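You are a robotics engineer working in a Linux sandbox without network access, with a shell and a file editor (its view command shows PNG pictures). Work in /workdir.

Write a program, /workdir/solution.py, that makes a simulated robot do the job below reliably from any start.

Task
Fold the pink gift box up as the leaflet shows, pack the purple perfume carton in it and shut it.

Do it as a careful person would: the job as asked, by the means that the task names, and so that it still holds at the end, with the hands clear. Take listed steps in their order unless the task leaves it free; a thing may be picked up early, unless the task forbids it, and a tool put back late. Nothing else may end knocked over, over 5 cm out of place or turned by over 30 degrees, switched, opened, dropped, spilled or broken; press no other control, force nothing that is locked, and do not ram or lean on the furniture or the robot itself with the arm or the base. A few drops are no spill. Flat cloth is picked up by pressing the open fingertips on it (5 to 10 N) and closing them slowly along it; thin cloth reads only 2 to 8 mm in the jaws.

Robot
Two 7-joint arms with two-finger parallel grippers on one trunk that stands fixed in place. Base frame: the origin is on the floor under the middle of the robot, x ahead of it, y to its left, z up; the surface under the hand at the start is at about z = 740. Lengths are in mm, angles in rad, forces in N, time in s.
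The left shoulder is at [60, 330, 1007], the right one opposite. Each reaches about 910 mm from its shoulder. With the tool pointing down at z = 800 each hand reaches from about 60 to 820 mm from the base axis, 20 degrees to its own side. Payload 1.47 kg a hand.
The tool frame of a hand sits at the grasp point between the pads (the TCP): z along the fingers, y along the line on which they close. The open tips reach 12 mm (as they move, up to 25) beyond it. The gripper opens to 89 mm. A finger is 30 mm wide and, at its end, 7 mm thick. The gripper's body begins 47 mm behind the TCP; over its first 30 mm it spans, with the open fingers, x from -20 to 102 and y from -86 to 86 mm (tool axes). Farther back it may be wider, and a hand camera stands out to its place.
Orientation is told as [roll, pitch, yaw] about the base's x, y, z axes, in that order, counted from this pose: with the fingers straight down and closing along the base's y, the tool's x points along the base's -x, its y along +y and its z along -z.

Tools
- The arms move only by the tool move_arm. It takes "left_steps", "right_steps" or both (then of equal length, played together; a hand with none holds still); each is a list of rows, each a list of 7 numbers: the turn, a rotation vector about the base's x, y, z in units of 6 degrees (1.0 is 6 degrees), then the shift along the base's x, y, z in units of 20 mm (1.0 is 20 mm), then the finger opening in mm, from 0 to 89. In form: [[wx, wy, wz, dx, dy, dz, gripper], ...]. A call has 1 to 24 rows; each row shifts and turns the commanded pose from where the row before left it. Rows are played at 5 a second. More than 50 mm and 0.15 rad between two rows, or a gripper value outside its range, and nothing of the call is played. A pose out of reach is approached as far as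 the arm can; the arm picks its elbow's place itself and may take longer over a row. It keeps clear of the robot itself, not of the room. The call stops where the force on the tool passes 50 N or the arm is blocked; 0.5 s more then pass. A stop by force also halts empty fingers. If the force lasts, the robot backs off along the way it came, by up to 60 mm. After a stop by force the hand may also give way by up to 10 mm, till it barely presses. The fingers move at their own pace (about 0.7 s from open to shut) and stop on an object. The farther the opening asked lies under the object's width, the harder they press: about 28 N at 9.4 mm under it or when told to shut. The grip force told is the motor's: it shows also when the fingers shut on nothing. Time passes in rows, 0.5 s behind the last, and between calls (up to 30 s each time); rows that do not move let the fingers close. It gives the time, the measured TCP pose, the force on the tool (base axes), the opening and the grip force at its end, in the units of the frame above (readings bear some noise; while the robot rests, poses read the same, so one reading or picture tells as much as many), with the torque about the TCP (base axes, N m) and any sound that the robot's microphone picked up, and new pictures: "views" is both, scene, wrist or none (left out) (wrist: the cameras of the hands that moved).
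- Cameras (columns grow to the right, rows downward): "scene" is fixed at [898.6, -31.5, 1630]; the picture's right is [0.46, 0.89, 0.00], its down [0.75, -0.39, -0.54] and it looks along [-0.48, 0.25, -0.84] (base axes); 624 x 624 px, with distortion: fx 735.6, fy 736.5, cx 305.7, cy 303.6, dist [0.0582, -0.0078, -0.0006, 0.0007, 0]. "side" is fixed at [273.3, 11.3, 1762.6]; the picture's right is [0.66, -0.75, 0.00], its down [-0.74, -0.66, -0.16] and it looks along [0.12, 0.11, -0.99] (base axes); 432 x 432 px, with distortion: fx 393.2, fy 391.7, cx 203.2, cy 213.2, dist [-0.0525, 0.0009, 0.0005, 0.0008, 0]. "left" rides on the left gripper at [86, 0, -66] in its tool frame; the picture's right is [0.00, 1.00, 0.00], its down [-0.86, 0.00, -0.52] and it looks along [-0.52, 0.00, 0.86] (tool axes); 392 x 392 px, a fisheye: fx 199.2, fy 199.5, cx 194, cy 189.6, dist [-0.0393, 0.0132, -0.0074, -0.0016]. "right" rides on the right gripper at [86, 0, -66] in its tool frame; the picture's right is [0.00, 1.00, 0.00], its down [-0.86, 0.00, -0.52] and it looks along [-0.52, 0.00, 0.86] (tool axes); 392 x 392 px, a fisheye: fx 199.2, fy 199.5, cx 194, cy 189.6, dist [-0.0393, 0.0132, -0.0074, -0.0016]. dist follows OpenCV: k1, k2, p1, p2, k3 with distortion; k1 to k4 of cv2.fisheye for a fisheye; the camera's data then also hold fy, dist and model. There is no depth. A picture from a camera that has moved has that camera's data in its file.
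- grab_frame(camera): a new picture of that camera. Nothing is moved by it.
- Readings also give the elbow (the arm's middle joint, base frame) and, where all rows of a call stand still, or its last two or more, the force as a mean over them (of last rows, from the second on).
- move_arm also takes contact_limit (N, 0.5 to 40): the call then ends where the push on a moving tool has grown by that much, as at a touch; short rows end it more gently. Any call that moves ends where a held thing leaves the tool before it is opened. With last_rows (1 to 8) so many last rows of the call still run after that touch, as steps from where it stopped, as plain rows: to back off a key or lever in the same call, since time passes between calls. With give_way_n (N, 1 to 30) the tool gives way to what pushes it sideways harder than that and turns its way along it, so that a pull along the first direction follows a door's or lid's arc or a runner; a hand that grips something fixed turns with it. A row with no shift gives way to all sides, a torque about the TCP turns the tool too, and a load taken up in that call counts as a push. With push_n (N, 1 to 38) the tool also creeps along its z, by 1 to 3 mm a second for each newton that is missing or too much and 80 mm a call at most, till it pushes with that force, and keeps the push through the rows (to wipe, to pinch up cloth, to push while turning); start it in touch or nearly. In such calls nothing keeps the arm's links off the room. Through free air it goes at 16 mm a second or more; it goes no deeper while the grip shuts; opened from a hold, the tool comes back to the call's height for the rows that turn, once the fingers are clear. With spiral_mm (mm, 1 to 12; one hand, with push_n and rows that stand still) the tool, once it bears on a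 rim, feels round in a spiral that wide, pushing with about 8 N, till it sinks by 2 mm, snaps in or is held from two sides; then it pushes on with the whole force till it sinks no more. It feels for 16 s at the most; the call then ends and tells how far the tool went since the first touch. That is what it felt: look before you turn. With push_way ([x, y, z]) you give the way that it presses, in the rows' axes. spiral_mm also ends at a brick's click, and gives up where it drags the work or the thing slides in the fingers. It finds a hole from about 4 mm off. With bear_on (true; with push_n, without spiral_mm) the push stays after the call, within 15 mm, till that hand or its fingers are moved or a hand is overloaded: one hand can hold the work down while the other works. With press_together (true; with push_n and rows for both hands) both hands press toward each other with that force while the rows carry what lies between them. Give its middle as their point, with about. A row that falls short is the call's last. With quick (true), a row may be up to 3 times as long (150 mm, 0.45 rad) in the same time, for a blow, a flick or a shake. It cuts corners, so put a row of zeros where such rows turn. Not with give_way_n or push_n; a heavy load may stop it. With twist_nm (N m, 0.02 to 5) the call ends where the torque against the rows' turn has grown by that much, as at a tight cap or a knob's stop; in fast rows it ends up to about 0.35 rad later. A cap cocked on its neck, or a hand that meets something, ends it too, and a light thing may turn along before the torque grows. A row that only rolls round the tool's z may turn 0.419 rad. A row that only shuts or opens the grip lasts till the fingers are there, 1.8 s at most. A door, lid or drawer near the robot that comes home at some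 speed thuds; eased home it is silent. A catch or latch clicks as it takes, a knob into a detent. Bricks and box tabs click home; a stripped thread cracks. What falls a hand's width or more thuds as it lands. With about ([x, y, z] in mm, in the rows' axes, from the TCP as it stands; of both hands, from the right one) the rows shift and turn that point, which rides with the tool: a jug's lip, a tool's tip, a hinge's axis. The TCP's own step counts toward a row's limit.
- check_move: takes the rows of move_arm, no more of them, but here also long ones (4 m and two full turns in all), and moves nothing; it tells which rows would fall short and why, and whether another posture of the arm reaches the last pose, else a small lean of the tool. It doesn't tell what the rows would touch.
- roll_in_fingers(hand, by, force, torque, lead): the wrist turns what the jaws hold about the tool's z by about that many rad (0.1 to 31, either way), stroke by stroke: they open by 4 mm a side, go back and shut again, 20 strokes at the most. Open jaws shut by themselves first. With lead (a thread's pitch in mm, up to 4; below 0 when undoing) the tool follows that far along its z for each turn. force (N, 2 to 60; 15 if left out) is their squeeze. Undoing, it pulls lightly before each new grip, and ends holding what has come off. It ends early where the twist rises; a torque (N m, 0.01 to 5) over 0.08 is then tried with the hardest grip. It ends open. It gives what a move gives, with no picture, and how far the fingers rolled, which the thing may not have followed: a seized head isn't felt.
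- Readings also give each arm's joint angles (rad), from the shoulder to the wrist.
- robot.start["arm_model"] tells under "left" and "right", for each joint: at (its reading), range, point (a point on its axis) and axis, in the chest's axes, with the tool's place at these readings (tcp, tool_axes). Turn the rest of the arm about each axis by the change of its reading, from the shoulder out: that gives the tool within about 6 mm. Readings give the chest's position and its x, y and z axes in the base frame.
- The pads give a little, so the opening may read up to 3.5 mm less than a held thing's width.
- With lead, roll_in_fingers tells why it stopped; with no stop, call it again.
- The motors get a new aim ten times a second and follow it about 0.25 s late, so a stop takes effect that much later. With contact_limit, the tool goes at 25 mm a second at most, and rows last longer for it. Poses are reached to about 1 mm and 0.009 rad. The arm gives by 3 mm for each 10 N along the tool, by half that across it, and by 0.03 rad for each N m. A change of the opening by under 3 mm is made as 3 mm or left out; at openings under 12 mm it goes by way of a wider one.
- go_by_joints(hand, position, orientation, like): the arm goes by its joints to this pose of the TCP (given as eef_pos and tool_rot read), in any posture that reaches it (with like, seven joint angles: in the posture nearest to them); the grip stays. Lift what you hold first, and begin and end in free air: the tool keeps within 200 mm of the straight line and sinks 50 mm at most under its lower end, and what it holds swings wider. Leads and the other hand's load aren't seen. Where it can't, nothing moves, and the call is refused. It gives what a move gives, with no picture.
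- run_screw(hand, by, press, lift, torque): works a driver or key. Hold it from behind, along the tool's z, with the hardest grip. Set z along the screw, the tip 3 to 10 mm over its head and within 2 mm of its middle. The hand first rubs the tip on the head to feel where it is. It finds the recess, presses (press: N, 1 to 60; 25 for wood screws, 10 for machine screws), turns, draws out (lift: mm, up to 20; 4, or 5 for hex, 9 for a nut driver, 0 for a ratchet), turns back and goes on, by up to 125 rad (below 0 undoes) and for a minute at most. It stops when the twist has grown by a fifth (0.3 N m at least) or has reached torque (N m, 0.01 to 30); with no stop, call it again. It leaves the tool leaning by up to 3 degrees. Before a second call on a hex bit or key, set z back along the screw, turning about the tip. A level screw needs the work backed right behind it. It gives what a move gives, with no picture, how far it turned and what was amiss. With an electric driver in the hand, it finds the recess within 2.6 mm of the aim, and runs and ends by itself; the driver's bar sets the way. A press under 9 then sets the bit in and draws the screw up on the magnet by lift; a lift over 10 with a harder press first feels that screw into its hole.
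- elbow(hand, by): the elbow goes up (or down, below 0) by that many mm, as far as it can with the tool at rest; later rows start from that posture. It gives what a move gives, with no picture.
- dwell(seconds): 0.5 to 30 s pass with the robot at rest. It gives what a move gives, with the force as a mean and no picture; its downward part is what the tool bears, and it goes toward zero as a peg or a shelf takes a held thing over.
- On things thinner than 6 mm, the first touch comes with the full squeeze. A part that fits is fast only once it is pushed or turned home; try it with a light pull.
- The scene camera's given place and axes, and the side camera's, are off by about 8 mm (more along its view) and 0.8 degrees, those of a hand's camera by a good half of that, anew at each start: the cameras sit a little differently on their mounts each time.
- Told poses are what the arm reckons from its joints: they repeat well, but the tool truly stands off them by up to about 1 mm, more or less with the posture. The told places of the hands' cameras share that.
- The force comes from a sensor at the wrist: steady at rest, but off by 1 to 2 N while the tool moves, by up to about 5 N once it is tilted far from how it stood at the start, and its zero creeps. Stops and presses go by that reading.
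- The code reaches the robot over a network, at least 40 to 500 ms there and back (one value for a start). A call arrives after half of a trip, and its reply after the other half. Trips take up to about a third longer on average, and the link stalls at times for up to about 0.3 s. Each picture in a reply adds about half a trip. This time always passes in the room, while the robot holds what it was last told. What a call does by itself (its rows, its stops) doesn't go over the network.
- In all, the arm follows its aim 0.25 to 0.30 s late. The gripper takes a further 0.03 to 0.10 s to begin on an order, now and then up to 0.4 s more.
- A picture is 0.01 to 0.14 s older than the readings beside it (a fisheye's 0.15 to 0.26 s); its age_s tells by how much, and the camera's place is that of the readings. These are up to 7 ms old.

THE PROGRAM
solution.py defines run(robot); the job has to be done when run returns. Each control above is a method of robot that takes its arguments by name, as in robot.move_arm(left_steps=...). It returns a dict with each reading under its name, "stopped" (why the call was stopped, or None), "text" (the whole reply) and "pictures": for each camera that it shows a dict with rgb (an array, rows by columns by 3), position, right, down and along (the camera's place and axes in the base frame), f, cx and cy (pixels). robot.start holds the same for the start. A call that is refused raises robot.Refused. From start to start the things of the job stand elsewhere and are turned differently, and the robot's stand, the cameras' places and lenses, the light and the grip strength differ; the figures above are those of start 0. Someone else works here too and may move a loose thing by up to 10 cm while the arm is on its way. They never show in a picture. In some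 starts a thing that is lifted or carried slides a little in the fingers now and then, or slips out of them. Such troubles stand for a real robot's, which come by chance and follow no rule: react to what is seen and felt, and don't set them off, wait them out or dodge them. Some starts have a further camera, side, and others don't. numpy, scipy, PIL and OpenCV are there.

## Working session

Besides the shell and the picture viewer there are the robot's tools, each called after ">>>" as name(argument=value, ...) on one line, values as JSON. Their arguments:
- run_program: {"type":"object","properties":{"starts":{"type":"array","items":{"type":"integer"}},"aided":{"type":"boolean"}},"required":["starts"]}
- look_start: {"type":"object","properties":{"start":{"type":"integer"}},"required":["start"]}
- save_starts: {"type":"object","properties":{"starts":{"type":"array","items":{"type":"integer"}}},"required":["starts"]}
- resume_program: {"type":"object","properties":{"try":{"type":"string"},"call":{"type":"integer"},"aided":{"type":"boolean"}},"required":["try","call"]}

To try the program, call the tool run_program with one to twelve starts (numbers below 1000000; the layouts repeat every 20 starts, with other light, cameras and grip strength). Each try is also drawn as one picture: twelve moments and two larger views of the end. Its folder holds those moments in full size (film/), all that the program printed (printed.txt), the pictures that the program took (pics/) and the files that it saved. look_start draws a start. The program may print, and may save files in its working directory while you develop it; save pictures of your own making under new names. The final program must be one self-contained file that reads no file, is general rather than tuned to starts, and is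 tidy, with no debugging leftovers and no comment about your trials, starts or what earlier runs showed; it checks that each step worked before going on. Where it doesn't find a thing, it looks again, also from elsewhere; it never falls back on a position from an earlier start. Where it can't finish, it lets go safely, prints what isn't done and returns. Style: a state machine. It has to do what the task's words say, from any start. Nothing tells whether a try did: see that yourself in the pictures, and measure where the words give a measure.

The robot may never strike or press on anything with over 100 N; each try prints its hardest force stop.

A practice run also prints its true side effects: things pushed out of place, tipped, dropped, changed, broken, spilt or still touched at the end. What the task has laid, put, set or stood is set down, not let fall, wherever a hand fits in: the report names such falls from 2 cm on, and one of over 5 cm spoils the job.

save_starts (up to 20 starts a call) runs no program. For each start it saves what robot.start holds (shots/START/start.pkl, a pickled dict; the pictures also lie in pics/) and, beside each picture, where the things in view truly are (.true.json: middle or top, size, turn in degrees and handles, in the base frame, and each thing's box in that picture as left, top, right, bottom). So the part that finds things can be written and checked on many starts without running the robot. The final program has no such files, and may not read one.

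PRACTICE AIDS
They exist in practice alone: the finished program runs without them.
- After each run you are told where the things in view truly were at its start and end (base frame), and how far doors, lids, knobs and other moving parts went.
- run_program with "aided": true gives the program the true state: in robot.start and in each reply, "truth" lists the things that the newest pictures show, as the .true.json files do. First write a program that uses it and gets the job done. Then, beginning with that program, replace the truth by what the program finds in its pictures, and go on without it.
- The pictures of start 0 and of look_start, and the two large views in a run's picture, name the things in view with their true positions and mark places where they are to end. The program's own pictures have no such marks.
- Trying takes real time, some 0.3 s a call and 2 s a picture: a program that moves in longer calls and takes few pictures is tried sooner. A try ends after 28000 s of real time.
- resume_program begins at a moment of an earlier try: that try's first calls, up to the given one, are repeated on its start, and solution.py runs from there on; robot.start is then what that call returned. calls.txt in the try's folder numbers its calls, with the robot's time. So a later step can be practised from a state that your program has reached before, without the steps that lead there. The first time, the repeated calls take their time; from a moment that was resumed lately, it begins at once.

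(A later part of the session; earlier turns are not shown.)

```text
truly, at the start (base frame, mm): pink gift box middle [432.0, 45.0, 741.0], turned -81.0 degrees; purple perfume carton middle [492.0, -238.0, 758.0], turned -143.0 degrees; pink gift box inside top [436.0, 46.0, 743.0], turned -81.0 degrees; pink gift box left outer wall middle [412.0, 164.0, 741.0], turned to -0.0 degrees (shut 90.0, open 0.0); pink gift box right inner wall middle [461.0, -131.0, 741.0], turned to 0.0 degrees (shut 90.0, open 0.0); pink gift box left back ear middle [491.0, 170.0, 741.0], turned to 0.0 degrees (shut 90.0, open 0.0); pink gift box left wall top middle [407.0, 193.0, 741.0], turned to 0.0 degrees (shut 90.0, open 0.0); pink gift box right wall top middle [456.0, -102.0, 741.0], turned to 0.0 degrees (shut 90.0, open 0.0); pink gift box left inner wall middle [403.0, 222.0, 741.0], turned to 0.0 degrees (shut 90.0, open 0.0); pink gift box right outer wall middle [451.0, -73.0, 741.0], turned to -0.0 degrees (shut 90.0, open 0.0); pink gift box left front ear middle [335.0, 144.0, 741.0], turned to -0.0 degrees (shut 90.0, open 0.0); pink gift box right front ear middle [372.0, -79.0, 741.0], turned to -0.0 degrees (shut 90.0, open 0.0); pink gift box back wall middle [511.0, 59.0, 741.0], turned to -0.0 degrees (shut 90.0, open 0.0); pink gift box left lid wing middle [574.0, 171.0, 741.0], turned to 0.0 degrees (shut 90.0, open 0.0); pink gift box front wall middle [353.0, 32.0, 741.0], turned to 0.0 degrees (shut 90.0, open 0.0); pink gift box right back ear middle [528.0, -54.0, 741.0], turned to 0.0 degrees (shut 90.0, open 0.0)
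truly, at the end (base frame, mm): pink gift box middle [469.0, 134.0, 741.0], turned -85.0 degrees; pink gift box inside top [473.0, 134.0, 743.0], turned -85.0 degrees; pink gift box left wall top middle [461.0, 224.0, 794.0], turned to 93.5 degrees (shut 90.0, open 0.0); pink gift box right wall top middle [477.0, 44.0, 794.0], turned to 92.8 degrees (shut 90.0, open 0.0); pink gift box left lid wing middle [463.0, 215.0, 773.0], turned to 92.9 degrees (shut 90.0, open 0.0); pink gift box left front ear middle [431.0, 221.0, 767.0], turned to 89.5 degrees (shut 90.0, open 0.0); pink gift box right front ear middle [446.0, 42.0, 767.0], turned to 89.5 degrees (shut 90.0, open 0.0); pink gift box left outer wall middle [461.0, 227.0, 768.0], turned to 89.5 degrees (shut 90.0, open 0.0); pink gift box left inner wall middle [462.0, 220.0, 768.0], turned to 85.7 degrees (shut 90.0, open 0.0); pink gift box right lid wing middle [477.0, 53.0, 773.0], turned to 92.6 degrees (shut 90.0, open 0.0); pink gift box lid middle [470.0, 134.0, 792.0], turned to 91.5 degrees (shut 90.0, open 0.0); pink gift box right outer wall middle [477.0, 41.0, 768.0], turned to 89.5 degrees (shut 90.0, open 0.0); pink gift box right inner wall middle [476.0, 48.0, 768.0], turned to 86.4 degrees (shut 90.0, open 0.0); pink gift box left back ear middle [491.0, 226.0, 766.0], turned to 89.5 degrees (shut 90.0, open 0.0); pink gift box right back ear middle [507.0, 47.0, 766.0], turned to 89.5 degrees (shut 90.0, open 0.0); pink gift box front wall middle [415.0, 129.0, 768.0], turned to 89.6 degrees (shut 90.0, open 0.0)
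truly, parts that move: pink gift box left outer wall turns from 90 (shut) to 0 (open) degrees: -0 at the start, -0 to 90.5 on the way, 89.5 at the end; pink gift box right inner wall turns from 90 (shut) to 0 (open) degrees: 0 at the start, 0 to 110.1 on the way, 86.4 at the end; pink gift box left back ear turns from 90 (shut) to 0 (open) degrees: 0 at the start, -44.5 to 163 on the way, 89.5 at the end; pink gift box left wall top turns from 90 (shut) to 0 (open) degrees: 0 at the start, -1.8 to 95 on the way, 93.5 at the end; pink gift box right wall top turns from 90 (shut) to 0 (open) degrees: 0 at the start, -0.4 to 98.2 on the way, 92.8 at the end; pink gift box left inner wall turns from 90 (shut) to 0 (open) degrees: 0 at the start, 0 to 103.4 on the way, 85.7 at the end; pink gift box right outer wall turns from 90 (shut) to 0 (open) degrees: -0 at the start, -0 to 90.5 on the way, 89.5 at the end; pink gift box left front ear turns from 90 (shut) to 0 (open) degrees: -0 at the start, -78.8 to 163.9 on the way, 89.5 at the end
Done: the box is folded up, packed and shut.

start 108: the program ran to its end; ended at 1264 s after 557 calls; force stops 0; side effects: none; picture: runs/092_start108/film.png
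truly, at the start (base frame, mm): pink gift box middle [437.0, 188.0, 741.0], turned -82.0 degrees; purple perfume carton middle [510.0, -57.0, 758.0], turned 7.0 degrees; pink gift box inside top [441.0, 189.0, 743.0], turned -82.0 degrees; pink gift box right inner wall middle [461.0, 11.0, 741.0], turned to 0.0 degrees (shut 90.0, open 0.0); pink gift box right wall top middle [457.0, 40.0, 741.0], turned to 0.0 degrees (shut 90.0, open 0.0); pink gift box right outer wall middle [453.0, 69.0, 741.0], turned to -0.0 degrees (shut 90.0, open 0.0); pink gift box right front ear middle [373.0, 65.0, 741.0], turned to -0.0 degrees (shut 90.0, open 0.0); pink gift box right back ear middle [530.0, 87.0, 741.0], turned to 0.0 degrees (shut 90.0, open 0.0); pink gift box right lid wing middle [609.0, 110.0, 741.0], turned to 0.0 degrees (shut 90.0, open 0.0); pink gift box left inner wall middle [412.0, 366.0, 741.0], turned to 0.0 degrees (shut 90.0, open 0.0); pink gift box left wall top middle [416.0, 337.0, 741.0], turned to 0.0 degrees (shut 90.0, open 0.0); pink gift box left back ear middle [500.0, 311.0, 741.0], turned to 0.0 degrees (shut 90.0, open 0.0); pink gift box front wall middle [357.0, 177.0, 741.0], turned to 0.0 degrees (shut 90.0, open 0.0); pink gift box left outer wall middle [420.0, 307.0, 741.0], turned to -0.0 degrees (shut 90.0, open 0.0); pink gift box back wall middle [517.0, 199.0, 741.0], turned to -0.0 degrees (shut 90.0, open 0.0); pink gift box left lid wing middle [582.0, 310.0, 741.0], turned to 0.0 degrees (shut 90.0, open 0.0)
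truly, at the end (base frame, mm): pink gift box middle [461.0, 143.0, 741.0], turned -89.0 degrees; purple perfume carton middle [455.0, 142.0, 761.0], turned 90.0 degrees; pink gift box inside top [465.0, 144.0, 743.0], turned -89.0 degrees; pink gift box left wall top middle [459.0, 234.0, 794.0], turned to 93.5 degrees (shut 90.0, open 0.0); pink gift box right wall top middle [462.0, 53.0, 794.0], turned to 92.5 degrees (shut 90.0, open 0.0); pink gift box left lid wing middle [460.0, 224.0, 773.0], turned to 94.5 degrees (shut 90.0, open 0.0); pink gift box right lid wing middle [463.0, 61.0, 773.0], turned to 88.8 degrees (shut 90.0, open 0.0); pink gift box left front ear middle [429.0, 233.0, 767.0], turned to 89.5 degrees (shut 90.0, open 0.0); pink gift box right front ear middle [432.0, 53.0, 767.0], turned to 89.5 degrees (shut 90.0, open 0.0); pink gift box left outer wall middle [459.0, 237.0, 768.0], turned to 89.5 degrees (shut 90.0, open 0.0); pink gift box right outer wall middle [462.0, 50.0, 768.0], turned to 89.5 degrees (shut 90.0, open 0.0); pink gift box left inner wall middle [459.0, 230.0, 768.0], turned to 85.7 degrees (shut 90.0, open 0.0); pink gift box right inner wall middle [462.0, 57.0, 768.0], turned to 86.7 degrees (shut 90.0, open 0.0); pink gift box lid middle [462.0, 143.0, 792.0], turned to 91.5 degrees (shut 90.0, open 0.0); pink gift box left back ear middle [489.0, 234.0, 766.0], turned to 89.5 degrees (shut 90.0, open 0.0); pink gift box right back ear middle [492.0, 54.0, 766.0], turned to 89.5 degrees (shut 90.0, open 0.0)
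truly, parts that move: pink gift box right inner wall turns from 90 (shut) to 0 (open) degrees: 0 at the start, 0 to 108.4 on the way, 86.7 at the end; pink gift box right wall top turns from 90 (shut) to 0 (open) degrees: 0 at the start, -1.1 to 98.3 on the way, 92.5 at the end; pink gift box right outer wall turns from 90 (shut) to 0 (open) degrees: -0 at the start, -0 to 90.5 on the way, 89.5 at the end; pink gift box right front ear turns from 90 (shut) to 0 (open) degrees: -0 at the start, -77.6 to 162.3 on the way, 89.5 at the end; pink gift box right back ear turns from 90 (shut) to 0 (open) degrees: 0 at the start, -56.9 to 160.5 on the way, 89.5 at the end; pink gift box right lid wing turns from 90 (shut) to 0 (open) degrees: 0 at the start, 0 to 164.4 on the way, 88.8 at the end; pink gift box left inner wall turns from 90 (shut) to 0 (open) degrees: 0 at the start, 0 to 108.5 on the way, 85.7 at the end; pink gift box left wall top turns from 90 (shut) to 0 (open) degrees: 0 at the start, -0.2 to 95 on the way, 93.5 at the end
Done: the box is folded up, packed and shut.

start 109: the program ran to its end; ended at 1189 s after 552 calls; force stops 0; side effects: none; picture: runs/092_start109/film.png
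truly, at the start (base frame, mm): pink gift box middle [402.0, 72.0, 741.0], turned -122.0 degrees; purple perfume carton middle [447.0, -282.0, 758.0], turned 95.0 degrees; pink gift box inside top [406.0, 70.0, 743.0], turned -122.0 degrees; pink gift box left front ear middle [396.0, 210.0, 741.0], turned to -0.0 degrees (shut 90.0, open 0.0); pink gift box left outer wall middle [466.0, 173.0, 741.0], turned to -0.0 degrees (shut 90.0, open 0.0); pink gift box left wall top middle [482.0, 199.0, 741.0], turned to 0.0 degrees (shut 90.0, open 0.0); pink gift box left inner wall middle [498.0, 224.0, 741.0], turned to 0.0 degrees (shut 90.0, open 0.0); pink gift box front wall middle [334.0, 114.0, 741.0], turned to 0.0 degrees (shut 90.0, open 0.0); pink gift box left back ear middle [530.0, 126.0, 741.0], turned to 0.0 degrees (shut 90.0, open 0.0); pink gift box right lid wing middle [484.0, -99.0, 741.0], turned to 0.0 degrees (shut 90.0, open 0.0); pink gift box right back ear middle [409.0, -66.0, 741.0], turned to 0.0 degrees (shut 90.0, open 0.0); pink gift box back wall middle [471.0, 29.0, 741.0], turned to -0.0 degrees (shut 90.0, open 0.0); pink gift box right inner wall middle [307.0, -80.0, 741.0], turned to 0.0 degrees (shut 90.0, open 0.0); pink gift box right wall top middle [323.0, -55.0, 741.0], turned to 0.0 degrees (shut 90.0, open 0.0); pink gift box right outer wall middle [339.0, -30.0, 741.0], turned to -0.0 degrees (shut 90.0, open 0.0); pink gift box left lid wing middle [592.0, 72.0, 741.0], turned to 0.0 degrees (shut 90.0, open 0.0)
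truly, at the end (base frame, mm): pink gift box middle [461.0, 135.0, 741.0], turned -87.0 degrees; purple perfume carton middle [456.0, 134.0, 761.0], turned 93.0 degrees; pink gift box inside top [465.0, 135.0, 743.0], turned -87.0 degrees; pink gift box left wall top middle [456.0, 225.0, 794.0], turned to 93.4 degrees (shut 90.0, open 0.0); pink gift box right wall top middle [466.0, 45.0, 794.0], turned to 92.5 degrees (shut 90.0, open 0.0); pink gift box left lid wing middle [457.0, 217.0, 773.0], turned to 88.8 degrees (shut 90.0, open 0.0); pink gift box right lid wing middle [466.0, 53.0, 773.0], turned to 89.5 degrees (shut 90.0, open 0.0); pink gift box right front ear middle [435.0, 43.0, 767.0], turned to 89.5 degrees (shut 90.0, open 0.0); pink gift box left front ear middle [426.0, 223.0, 767.0], turned to 89.5 degrees (shut 90.0, open 0.0); pink gift box left outer wall middle [456.0, 228.0, 768.0], turned to 89.5 degrees (shut 90.0, open 0.0); pink gift box right outer wall middle [466.0, 42.0, 768.0], turned to 89.5 degrees (shut 90.0, open 0.0); pink gift box left inner wall middle [457.0, 221.0, 768.0], turned to 85.8 degrees (shut 90.0, open 0.0); pink gift box right inner wall middle [466.0, 49.0, 768.0], turned to 86.7 degrees (shut 90.0, open 0.0); pink gift box lid middle [462.0, 135.0, 792.0], turned to 91.5 degrees (shut 90.0, open 0.0); pink gift box left back ear middle [486.0, 227.0, 766.0], turned to 89.5 degrees (shut 90.0, open 0.0); pink gift box right back ear middle [496.0, 47.0, 766.0], turned to 89.5 degrees (shut 90.0, open 0.0)
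truly, parts that move: pink gift box left front ear turns from 90 (shut) to 0 (open) degrees: -0 at the start, -78.4 to 164.1 on the way, 89.5 at the end; pink gift box left outer wall turns from 90 (shut) to 0 (open) degrees: -0 at the start, -0 to 90 on the way, 89.5 at the end; pink gift box left wall top turns from 90 (shut) to 0 (open) degrees: 0 at the start, -0.4 to 94.9 on the way, 93.4 at the end; pink gift box left inner wall turns from 90 (shut) to 0 (open) degrees: 0 at the start, 0 to 108.9 on the way, 85.8 at the end; pink gift box front wall turns from 90 (shut) to 0 (open) degrees: 0 at the start, 0 to 161.1 on the way, 89.6 at the end; pink gift box left back ear turns from 90 (shut) to 0 (open) degrees: 0 at the start, -41.6 to 161.1 on the way, 89.5 at the end; pink gift box right lid wing turns from 90 (shut) to 0 (open) degrees: 0 at the start, -0.1 to 163.7 on the way, 89.5 at the end; pink gift box right back ear turns from 90 (shut) to 0 (open) degrees: 0 at the start, -56.7 to 162.8 on the way, 89.5 at the end
Done: the box is folded up, packed and shut.

start 111: the program ran to its end; ended at 1043 s after 534 calls; force stops 0; side effects: none; picture: runs/092_start111/film.png
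truly, at the start (base frame, mm): pink gift box middle [413.0, -12.0, 741.0], turned -79.0 degrees; purple perfume carton middle [567.0, -280.0, 758.0], turned 107.0 degrees; pink gift box inside top [416.0, -11.0, 743.0], turned -79.0 degrees; pink gift box left back ear middle [469.0, 115.0, 741.0], turned to 0.0 degrees (shut 90.0, open 0.0); pink gift box left outer wall middle [390.0, 106.0, 741.0], turned to -0.0 degrees (shut 90.0, open 0.0); pink gift box left wall top middle [384.0, 136.0, 741.0], turned to 0.0 degrees (shut 90.0, open 0.0); pink gift box left inner wall middle [379.0, 164.0, 741.0], turned to 0.0 degrees (shut 90.0, open 0.0); pink gift box left lid wing middle [551.0, 118.0, 741.0], turned to 0.0 degrees (shut 90.0, open 0.0); pink gift box back wall middle [492.0, 4.0, 741.0], turned to -0.0 degrees (shut 90.0, open 0.0); pink gift box right inner wall middle [446.0, -188.0, 741.0], turned to 0.0 degrees (shut 90.0, open 0.0); pink gift box left front ear middle [314.0, 85.0, 741.0], turned to -0.0 degrees (shut 90.0, open 0.0); pink gift box right wall top middle [441.0, -159.0, 741.0], turned to 0.0 degrees (shut 90.0, open 0.0); pink gift box lid middle [569.0, 18.0, 741.0], turned to -0.0 degrees (shut 90.0, open 0.0); pink gift box right outer wall middle [435.0, -129.0, 741.0], turned to -0.0 degrees (shut 90.0, open 0.0); pink gift box right front ear middle [356.0, -138.0, 741.0], turned to -0.0 degrees (shut 90.0, open 0.0); pink gift box front wall middle [334.0, -27.0, 741.0], turned to -0.0 degrees (shut 90.0, open 0.0)
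truly, at the end (base frame, mm): pink gift box middle [464.0, 138.0, 741.0], turned -87.0 degrees; purple perfume carton middle [459.0, 137.0, 761.0], turned 93.0 degrees; pink gift box left wall top middle [459.0, 228.0, 794.0], turned to 93.4 degrees (shut 90.0, open 0.0); pink gift box right wall top middle [469.0, 48.0, 794.0], turned to 92.6 degrees (shut 90.0, open 0.0); pink gift box left lid wing middle [460.0, 220.0, 773.0], turned to 90.3 degrees (shut 90.0, open 0.0); pink gift box left front ear middle [429.0, 226.0, 767.0], turned to 89.5 degrees (shut 90.0, open 0.0); pink gift box right front ear middle [439.0, 46.0, 767.0], turned to 89.5 degrees (shut 90.0, open 0.0); pink gift box right lid wing middle [469.0, 56.0, 773.0], turned to 90.6 degrees (shut 90.0, open 0.0); pink gift box left outer wall middle [459.0, 231.0, 768.0], turned to 89.5 degrees (shut 90.0, open 0.0); pink gift box left inner wall middle [460.0, 224.0, 768.0], turned to 85.8 degrees (shut 90.0, open 0.0); pink gift box right outer wall middle [470.0, 44.0, 768.0], turned to 89.5 degrees (shut 90.0, open 0.0); pink gift box right inner wall middle [469.0, 51.0, 768.0], turned to 86.6 degrees (shut 90.0, open 0.0); pink gift box lid middle [465.0, 138.0, 792.0], turned to 91.5 degrees (shut 90.0, open 0.0); pink gift box left back ear middle [489.0, 229.0, 766.0], turned to 89.5 degrees (shut 90.0, open 0.0); pink gift box right back ear middle [499.0, 49.0, 766.0], turned to 89.5 degrees (shut 90.0, open 0.0); pink gift box front wall middle [410.0, 135.0, 768.0], turned to 89.4 degrees (shut 90.0, open 0.0)
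truly, parts that move: pink gift box left back ear turns from 90 (shut) to 0 (open) degrees: 0 at the start, -44.4 to 162.4 on the way, 89.5 at the end; pink gift box left outer wall turns from 90 (shut) to 0 (open) degrees: -0 at the start, -0 to 90.6 on the way, 89.5 at the end; pink gift box left wall top turns from 90 (shut) to 0 (open) degrees: 0 at the start, -0.4 to 95 on the way, 93.4 at the end; pink gift box left inner wall turns from 90 (shut) to 0 (open) degrees: 0 at the start, 0 to 107.1 on the way, 85.8 at the end; pink gift box left lid wing turns from 90 (shut) to 0 (open) degrees: 0 at the start, -3.7 to 165.8 on the way, 90.3 at the end; pink gift box back wall turns from 90 (shut) to 0 (open) degrees: -0 at the start, -0 to 158.3 on the way, 91 at the end; pink gift box right inner wall turns from 90 (shut) to 0 (open) degrees: 0 at the start, 0 to 108.6 on the way, 86.6 at the end; pink gift box left front ear turns from 90 (shut) to 0 (open) degrees: -0 at the start, -78.7 to 163.6 on the way, 89.5 at the end
Done: the box is folded up, packed and shut.

start 112: the program ran to its end; ended at 1217 s after 585 calls; force stops 0; side effects: none; picture: runs/092_start112/film.png
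truly, at the start (base frame, mm): pink gift box middle [495.0, 246.0, 741.0], turned -108.0 degrees; purple perfume carton middle [542.0, -98.0, 758.0], turned 39.0 degrees; pink gift box inside top [499.0, 245.0, 743.0], turned -108.0 degrees; pink gift box right inner wall middle [440.0, 76.0, 741.0], turned to 0.0 degrees (shut 90.0, open 0.0); pink gift box right lid wing middle [617.0, 100.0, 741.0], turned to 0.0 degrees (shut 90.0, open 0.0); pink gift box right back ear middle [536.0, 114.0, 741.0], turned to 0.0 degrees (shut 90.0, open 0.0); pink gift box right wall top middle [449.0, 104.0, 741.0], turned to 0.0 degrees (shut 90.0, open 0.0); pink gift box left front ear middle [455.0, 378.0, 741.0], turned to -0.0 degrees (shut 90.0, open 0.0); pink gift box right outer wall middle [459.0, 132.0, 741.0], turned to -0.0 degrees (shut 90.0, open 0.0); pink gift box front wall middle [419.0, 271.0, 741.0], turned to 0.0 degrees (shut 90.0, open 0.0); pink gift box left outer wall middle [532.0, 360.0, 741.0], turned to -0.0 degrees (shut 90.0, open 0.0); pink gift box left wall top middle [542.0, 389.0, 741.0], turned to 0.0 degrees (shut 90.0, open 0.0); pink gift box left inner wall middle [551.0, 417.0, 741.0], turned to 0.0 degrees (shut 90.0, open 0.0); pink gift box left back ear middle [606.0, 330.0, 741.0], turned to 0.0 degrees (shut 90.0, open 0.0); pink gift box back wall middle [572.0, 221.0, 741.0], turned to -0.0 degrees (shut 90.0, open 0.0); pink gift box right front ear middle [385.0, 163.0, 741.0], turned to -0.0 degrees (shut 90.0, open 0.0)
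truly, at the end (base frame, mm): pink gift box middle [463.0, 135.0, 741.0], turned -87.0 degrees; purple perfume carton middle [458.0, 132.0, 761.0], turned 93.0 degrees; pink gift box inside top [467.0, 135.0, 743.0], turned -87.0 degrees; pink gift box left wall top middle [459.0, 225.0, 794.0], turned to 93.4 degrees (shut 90.0, open 0.0); pink gift box right wall top middle [468.0, 44.0, 794.0], turned to 93.2 degrees (shut 90.0, open 0.0); pink gift box left lid wing middle [460.0, 216.0, 773.0], turned to 92.0 degrees (shut 90.0, open 0.0); pink gift box left front ear middle [428.0, 223.0, 767.0], turned to 89.5 degrees (shut 90.0, open 0.0); pink gift box right front ear middle [437.0, 43.0, 767.0], turned to 89.5 degrees (shut 90.0, open 0.0); pink gift box right lid wing middle [468.0, 53.0, 773.0], turned to 91.3 degrees (shut 90.0, open 0.0); pink gift box left outer wall middle [459.0, 228.0, 768.0], turned to 89.5 degrees (shut 90.0, open 0.0); pink gift box left inner wall middle [459.0, 221.0, 768.0], turned to 85.8 degrees (shut 90.0, open 0.0); pink gift box right outer wall middle [468.0, 41.0, 768.0], turned to 89.5 degrees (shut 90.0, open 0.0); pink gift box right inner wall middle [467.0, 48.0, 768.0], turned to 86.0 degrees (shut 90.0, open 0.0); pink gift box lid middle [464.0, 135.0, 792.0], turned to 91.5 degrees (shut 90.0, open 0.0); pink gift box left back ear middle [489.0, 226.0, 766.0], turned to 89.5 degrees (shut 90.0, open 0.0); pink gift box right back ear middle [498.0, 46.0, 766.0], turned to 89.5 degrees (shut 90.0, open 0.0)
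truly, parts that move: pink gift box right inner wall turns from 90 (shut) to 0 (open) degrees: 0 at the start, 0 to 108 on the way, 86 at the end; pink gift box right lid wing turns from 90 (shut) to 0 (open) degrees: 0 at the start, 0 to 172 on the way, 91.3 at the end; pink gift box right back ear turns from 90 (shut) to 0 (open) degrees: 0 at the start, -59.3 to 162.3 on the way, 89.5 at the end; pink gift box right wall top turns from 90 (shut) to 0 (open) degrees: 0 at the start, -0.9 to 98.2 on the way, 93.2 at the end; pink gift box left front ear turns from 90 (shut) to 0 (open) degrees: -0 at the start, -77.8 to 163.3 on the way, 89.5 at the end; pink gift box right outer wall turns from 90 (shut) to 0 (open) degrees: -0 at the start, -0 to 90.5 on the way, 89.5 at the end; pink gift box front wall turns from 90 (shut) to 0 (open) degrees: 0 at the start, 0 to 160.9 on the way, 89.3 at the end; pink gift box left outer wall turns from 90 (shut) to 0 (open) degrees: -0 at the start, -0 to 90.5 on the way, 89.5 at the end
Done: the box is folded up, packed and shut.

start 113: the program ran to its end; ended at 1026 s after 559 calls; force stops 0; side effects: none; picture: runs/092_start113/film.png
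truly, at the start (base frame, mm): pink gift box middle [494.0, 101.0, 741.0], turned -73.0 degrees; purple perfume carton middle [555.0, -170.0, 758.0], turned -164.0 degrees; pink gift box inside top [498.0, 102.0, 743.0], turned -73.0 degrees; pink gift box left inner wall middle [440.0, 272.0, 741.0], turned to 0.0 degrees (shut 90.0, open 0.0); pink gift box left wall top middle [449.0, 244.0, 741.0], turned to 0.0 degrees (shut 90.0, open 0.0); pink gift box left front ear middle [384.0, 186.0, 741.0], turned to -0.0 degrees (shut 90.0, open 0.0); pink gift box left outer wall middle [458.0, 215.0, 741.0], turned to -0.0 degrees (shut 90.0, open 0.0); pink gift box right front ear middle [452.0, -31.0, 741.0], turned to -0.0 degrees (shut 90.0, open 0.0); pink gift box left back ear middle [535.0, 233.0, 741.0], turned to 0.0 degrees (shut 90.0, open 0.0); pink gift box right inner wall middle [547.0, -70.0, 741.0], turned to 0.0 degrees (shut 90.0, open 0.0); pink gift box right wall top middle [538.0, -42.0, 741.0], turned to 0.0 degrees (shut 90.0, open 0.0); pink gift box front wall middle [417.0, 77.0, 741.0], turned to 0.0 degrees (shut 90.0, open 0.0); pink gift box right outer wall middle [530.0, -14.0, 741.0], turned to -0.0 degrees (shut 90.0, open 0.0); pink gift box back wall middle [571.0, 125.0, 741.0], turned to -0.0 degrees (shut 90.0, open 0.0); pink gift box left lid wing middle [617.0, 245.0, 741.0], turned to 0.0 degrees (shut 90.0, open 0.0); pink gift box right back ear middle [603.0, 16.0, 741.0], turned to 0.0 degrees (shut 90.0, open 0.0)
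truly, at the end (base frame, mm): pink gift box middle [465.0, 137.0, 741.0], turned -85.0 degrees; purple perfume carton middle [459.0, 134.0, 761.0], turned -85.0 degrees; pink gift box inside top [469.0, 137.0, 743.0], turned -85.0 degrees; pink gift box left wall top middle [456.0, 226.0, 794.0], turned to 93.4 degrees (shut 90.0, open 0.0); pink gift box right wall top middle [473.0, 47.0, 794.0], turned to 92.9 degrees (shut 90.0, open 0.0); pink gift box left lid wing middle [458.0, 219.0, 773.0], turned to 88.8 degrees (shut 90.0, open 0.0); pink gift box right front ear middle [443.0, 44.0, 767.0], turned to 89.5 degrees (shut 90.0, open 0.0); pink gift box right lid wing middle [473.0, 55.0, 773.0], turned to 89.7 degrees (shut 90.0, open 0.0); pink gift box left front ear middle [426.0, 224.0, 767.0], turned to 89.5 degrees (shut 90.0, open 0.0); pink gift box left outer wall middle [456.0, 230.0, 768.0], turned to 89.5 degrees (shut 90.0, open 0.0); pink gift box left inner wall middle [457.0, 223.0, 768.0], turned to 85.8 degrees (shut 90.0, open 0.0); pink gift box lid middle [466.0, 137.0, 792.0], turned to 91.5 degrees (shut 90.0, open 0.0); pink gift box right outer wall middle [473.0, 43.0, 768.0], turned to 89.5 degrees (shut 90.0, open 0.0); pink gift box right inner wall middle [473.0, 51.0, 768.0], turned to 86.4 degrees (shut 90.0, open 0.0); pink gift box left back ear middle [486.0, 229.0, 766.0], turned to 89.5 degrees (shut 90.0, open 0.0); pink gift box right back ear middle [503.0, 50.0, 766.0], turned to 89.5 degrees (shut 90.0, open 0.0)
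truly, parts that move: pink gift box left inner wall turns from 90 (shut) to 0 (open) degrees: 0 at the start, 0 to 109.3 on the way, 85.8 at the end; pink gift box left wall top turns from 90 (shut) to 0 (open) degrees: 0 at the start, -0.2 to 95 on the way, 93.4 at the end; pink gift box left front ear turns from 90 (shut) to 0 (open) degrees: -0 at the start, -77.8 to 162 on the way, 89.5 at the end; pink gift box left outer wall turns from 90 (shut) to 0 (open) degrees: -0 at the start, -0 to 90.4 on the way, 89.5 at the end; pink gift box right front ear turns from 90 (shut) to 0 (open) degrees: -0 at the start, -77.8 to 162.9 on the way, 89.5 at the end; pink gift box left back ear turns from 90 (shut) to 0 (open) degrees: 0 at the start, -43.3 to 161.2 on the way, 89.5 at the end; pink gift box right inner wall turns from 90 (shut) to 0 (open) degrees: 0 at the start, 0 to 107.8 on the way, 86.4 at the end; pink gift box right wall top turns from 90 (shut) to 0 (open) degrees: 0 at the start, -0.5 to 98.2 on the way, 92.9 at the end
Done: the box is folded up, packed and shut.

start 117: the program ran to its end; ended at 1374 s after 592 calls; force stops 0; side effects: none; picture: runs/092_start117/film.png
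truly, at the start (base frame, mm): pink gift box middle [527.0, 14.0, 741.0], turned -68.0 degrees; purple perfume carton middle [532.0, -295.0, 758.0], turned -4.0 degrees; pink gift box inside top [531.0, 16.0, 743.0], turned -68.0 degrees; pink gift box right front ear middle [497.0, -121.0, 741.0], turned to -0.0 degrees (shut 90.0, open 0.0); pink gift box right inner wall middle [595.0, -152.0, 741.0], turned to 0.0 degrees (shut 90.0, open 0.0); pink gift box right wall top middle [584.0, -125.0, 741.0], turned to 0.0 degrees (shut 90.0, open 0.0); pink gift box right outer wall middle [573.0, -97.0, 741.0], turned to -0.0 degrees (shut 90.0, open 0.0); pink gift box left outer wall middle [482.0, 125.0, 741.0], turned to -0.0 degrees (shut 90.0, open 0.0); pink gift box left front ear middle [411.0, 89.0, 741.0], turned to -0.0 degrees (shut 90.0, open 0.0); pink gift box left wall top middle [471.0, 153.0, 741.0], turned to 0.0 degrees (shut 90.0, open 0.0); pink gift box left inner wall middle [460.0, 180.0, 741.0], turned to 0.0 degrees (shut 90.0, open 0.0); pink gift box left back ear middle [558.0, 149.0, 741.0], turned to 0.0 degrees (shut 90.0, open 0.0); pink gift box front wall middle [453.0, -16.0, 741.0], turned to 0.0 degrees (shut 90.0, open 0.0); pink gift box right back ear middle [643.0, -61.0, 741.0], turned to 0.0 degrees (shut 90.0, open 0.0); pink gift box back wall middle [602.0, 45.0, 741.0], turned to -0.0 degrees (shut 90.0, open 0.0); pink gift box left lid wing middle [638.0, 169.0, 741.0], turned to 0.0 degrees (shut 90.0, open 0.0)
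truly, at the end (base frame, mm): pink gift box middle [467.0, 135.0, 741.0], turned -85.0 degrees; pink gift box left wall top middle [459.0, 225.0, 794.0], turned to 93.4 degrees (shut 90.0, open 0.0); pink gift box right wall top middle [475.0, 45.0, 794.0], turned to 92.5 degrees (shut 90.0, open 0.0); pink gift box left lid wing middle [461.0, 216.0, 773.0], turned to 91.8 degrees (shut 90.0, open 0.0); pink gift box left front ear middle [429.0, 222.0, 767.0], turned to 89.5 degrees (shut 90.0, open 0.0); pink gift box right front ear middle [445.0, 43.0, 767.0], turned to 89.5 degrees (shut 90.0, open 0.0); pink gift box left outer wall middle [459.0, 228.0, 768.0], turned to 89.5 degrees (shut 90.0, open 0.0); pink gift box right lid wing middle [475.0, 55.0, 773.0], turned to 94.3 degrees (shut 90.0, open 0.0); pink gift box left inner wall middle [460.0, 221.0, 768.0], turned to 85.8 degrees (shut 90.0, open 0.0); pink gift box right outer wall middle [476.0, 42.0, 768.0], turned to 89.5 degrees (shut 90.0, open 0.0); pink gift box right inner wall middle [475.0, 49.0, 768.0], turned to 86.7 degrees (shut 90.0, open 0.0); pink gift box lid middle [468.0, 135.0, 792.0], turned to 91.5 degrees (shut 90.0, open 0.0); pink gift box left back ear middle [489.0, 228.0, 766.0], turned to 89.5 degrees (shut 90.0, open 0.0); pink gift box right back ear middle [505.0, 48.0, 766.0], turned to 89.5 degrees (shut 90.0, open 0.0); pink gift box front wall middle [413.0, 131.0, 768.0], turned to 89.4 degrees (shut 90.0, open 0.0); pink gift box tuck flap middle [416.0, 131.0, 767.0], turned to 88.0 degrees (shut 90.0, open 0.0)
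truly, parts that move: pink gift box right front ear turns from 90 (shut) to 0 (open) degrees: -0 at the start, -78.5 to 164.7 on the way, 89.5 at the end; pink gift box right inner wall turns from 90 (shut) to 0 (open) degrees: 0 at the start, 0 to 109.1 on the way, 86.7 at the end; pink gift box right wall top turns from 90 (shut) to 0 (open) degrees: 0 at the start, -0.3 to 98.2 on the way, 92.5 at the end; pink gift box right outer wall turns from 90 (shut) to 0 (open) degrees: -0 at the start, -0 to 90.5 on the way, 89.5 at the end; pink gift box left outer wall turns from 90 (shut) to 0 (open) degrees: -0 at the start, -0 to 90.4 on the way, 89.5 at the end; pink gift box left front ear turns from 90 (shut) to 0 (open) degrees: -0 at the start, -78.5 to 165.4 on the way, 89.5 at the end; pink gift box left wall top turns from 90 (shut) to 0 (open) degrees: 0 at the start, -0.4 to 95 on the way, 93.4 at the end; pink gift box left inner wall turns from 90 (shut) to 0 (open) degrees: 0 at the start, 0 to 109.1 on the way, 85.8 at the end
fold the right side: the inner wall does not go home
pack the carton: the right arm was stopped in row 4 (right hand): the held thing left the tool; the commanded pose is now the measured one
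Done: the box is folded up, packed and shut.
```

```bash
cd /workdir && md5sum solution.py && ls runs/092_start105 runs/092_start117 && cat runs/092_start105/printed.txt runs/092_start117/printed.txt
```

```text
b4e03130984091a537b8469f90bcc4c9  solution.py
runs/092_start105:
calls.txt
film
film.png
pics
printed.txt
solution.py

runs/092_start117:
calls.txt
film
film.png
pics
printed.txt
solution.py
Done: the box is folded up, packed and shut.
fold the right side: the inner wall does not go home
pack the carton: the right arm was stopped in row 4 (right hand): the held thing left the tool; the commanded pose is now the measured one
Done: the box is folded up, packed and shut.
```

View /workdir/runs/092_start105/film.png

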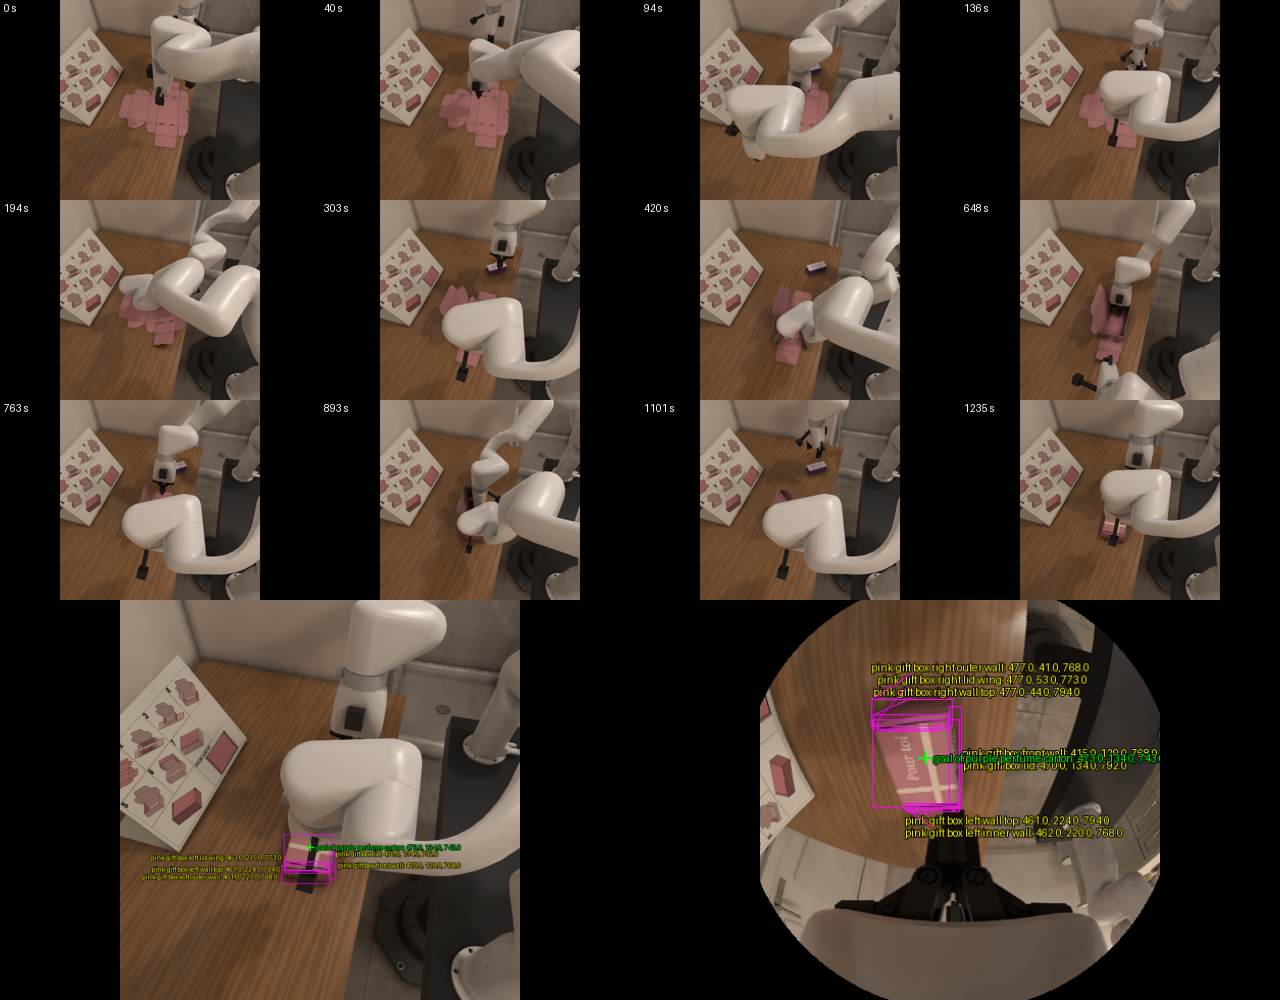

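View /workdir/runs/092_start117/film.png

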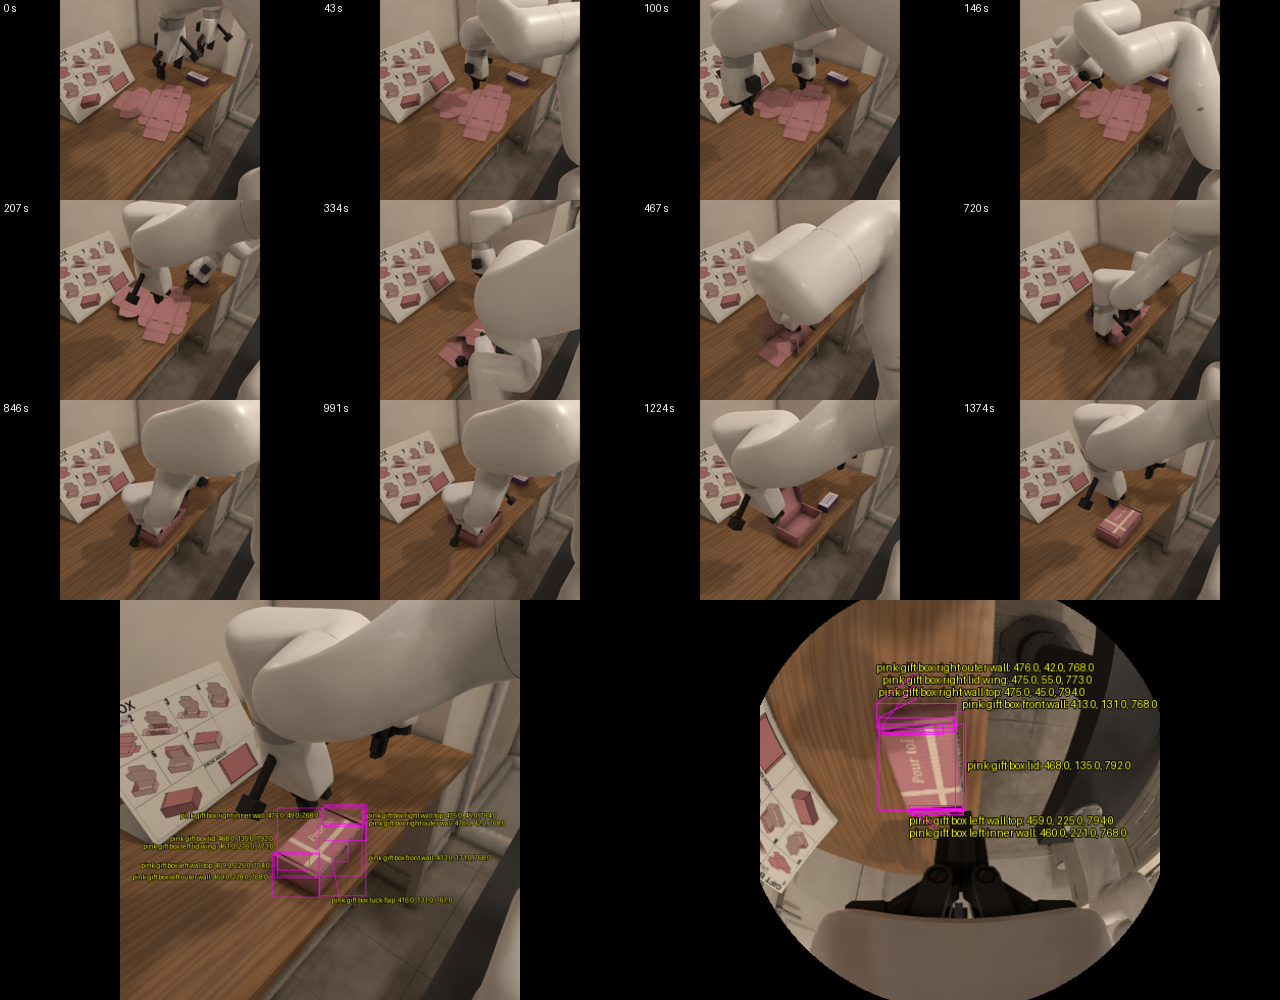

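```bash
cd /workdir && for s in 105 117; do ls runs/092_start$s/pics/*.png | tail -8; done; python3 - <<'E'
import glob
from PIL import Image, ImageDraw
W=Image.new('RGB',(6*260,2*260))
for r,s in enumerate((105,117)):
    fs=sorted(glob.glob(f'runs/092_start{s}/pics/*.png'))[-6:]
    for c,f in enumerate(fs):
        im=Image.open(f).convert('RGB').resize((260,260))
        ImageDraw.Draw(im).text((2,2),f'{s} '+f.split('/')[-1],fill=(255,255,0))
        W.paste(im,(c*260,r*260))
W.save('/tmp/last092.png')
E
```

```text
runs/092_start105/pics/570_left.png
runs/092_start105/pics/571_right.png
runs/092_start105/pics/573_left.png
runs/092_start105/pics/574_right.png
runs/092_start105/pics/603_left.png
runs/092_start105/pics/604_right.png
runs/092_start105/pics/608_left.png
runs/092_start105/pics/609_right.png
runs/092_start117/pics/613_left.png
runs/092_start117/pics/614_right.png
runs/092_start117/pics/616_left.png
runs/092_start117/pics/618_right.png
runs/092_start117/pics/646_left.png
runs/092_start117/pics/647_right.png
runs/092_start117/pics/651_left.png
runs/092_start117/pics/652_right.png
```

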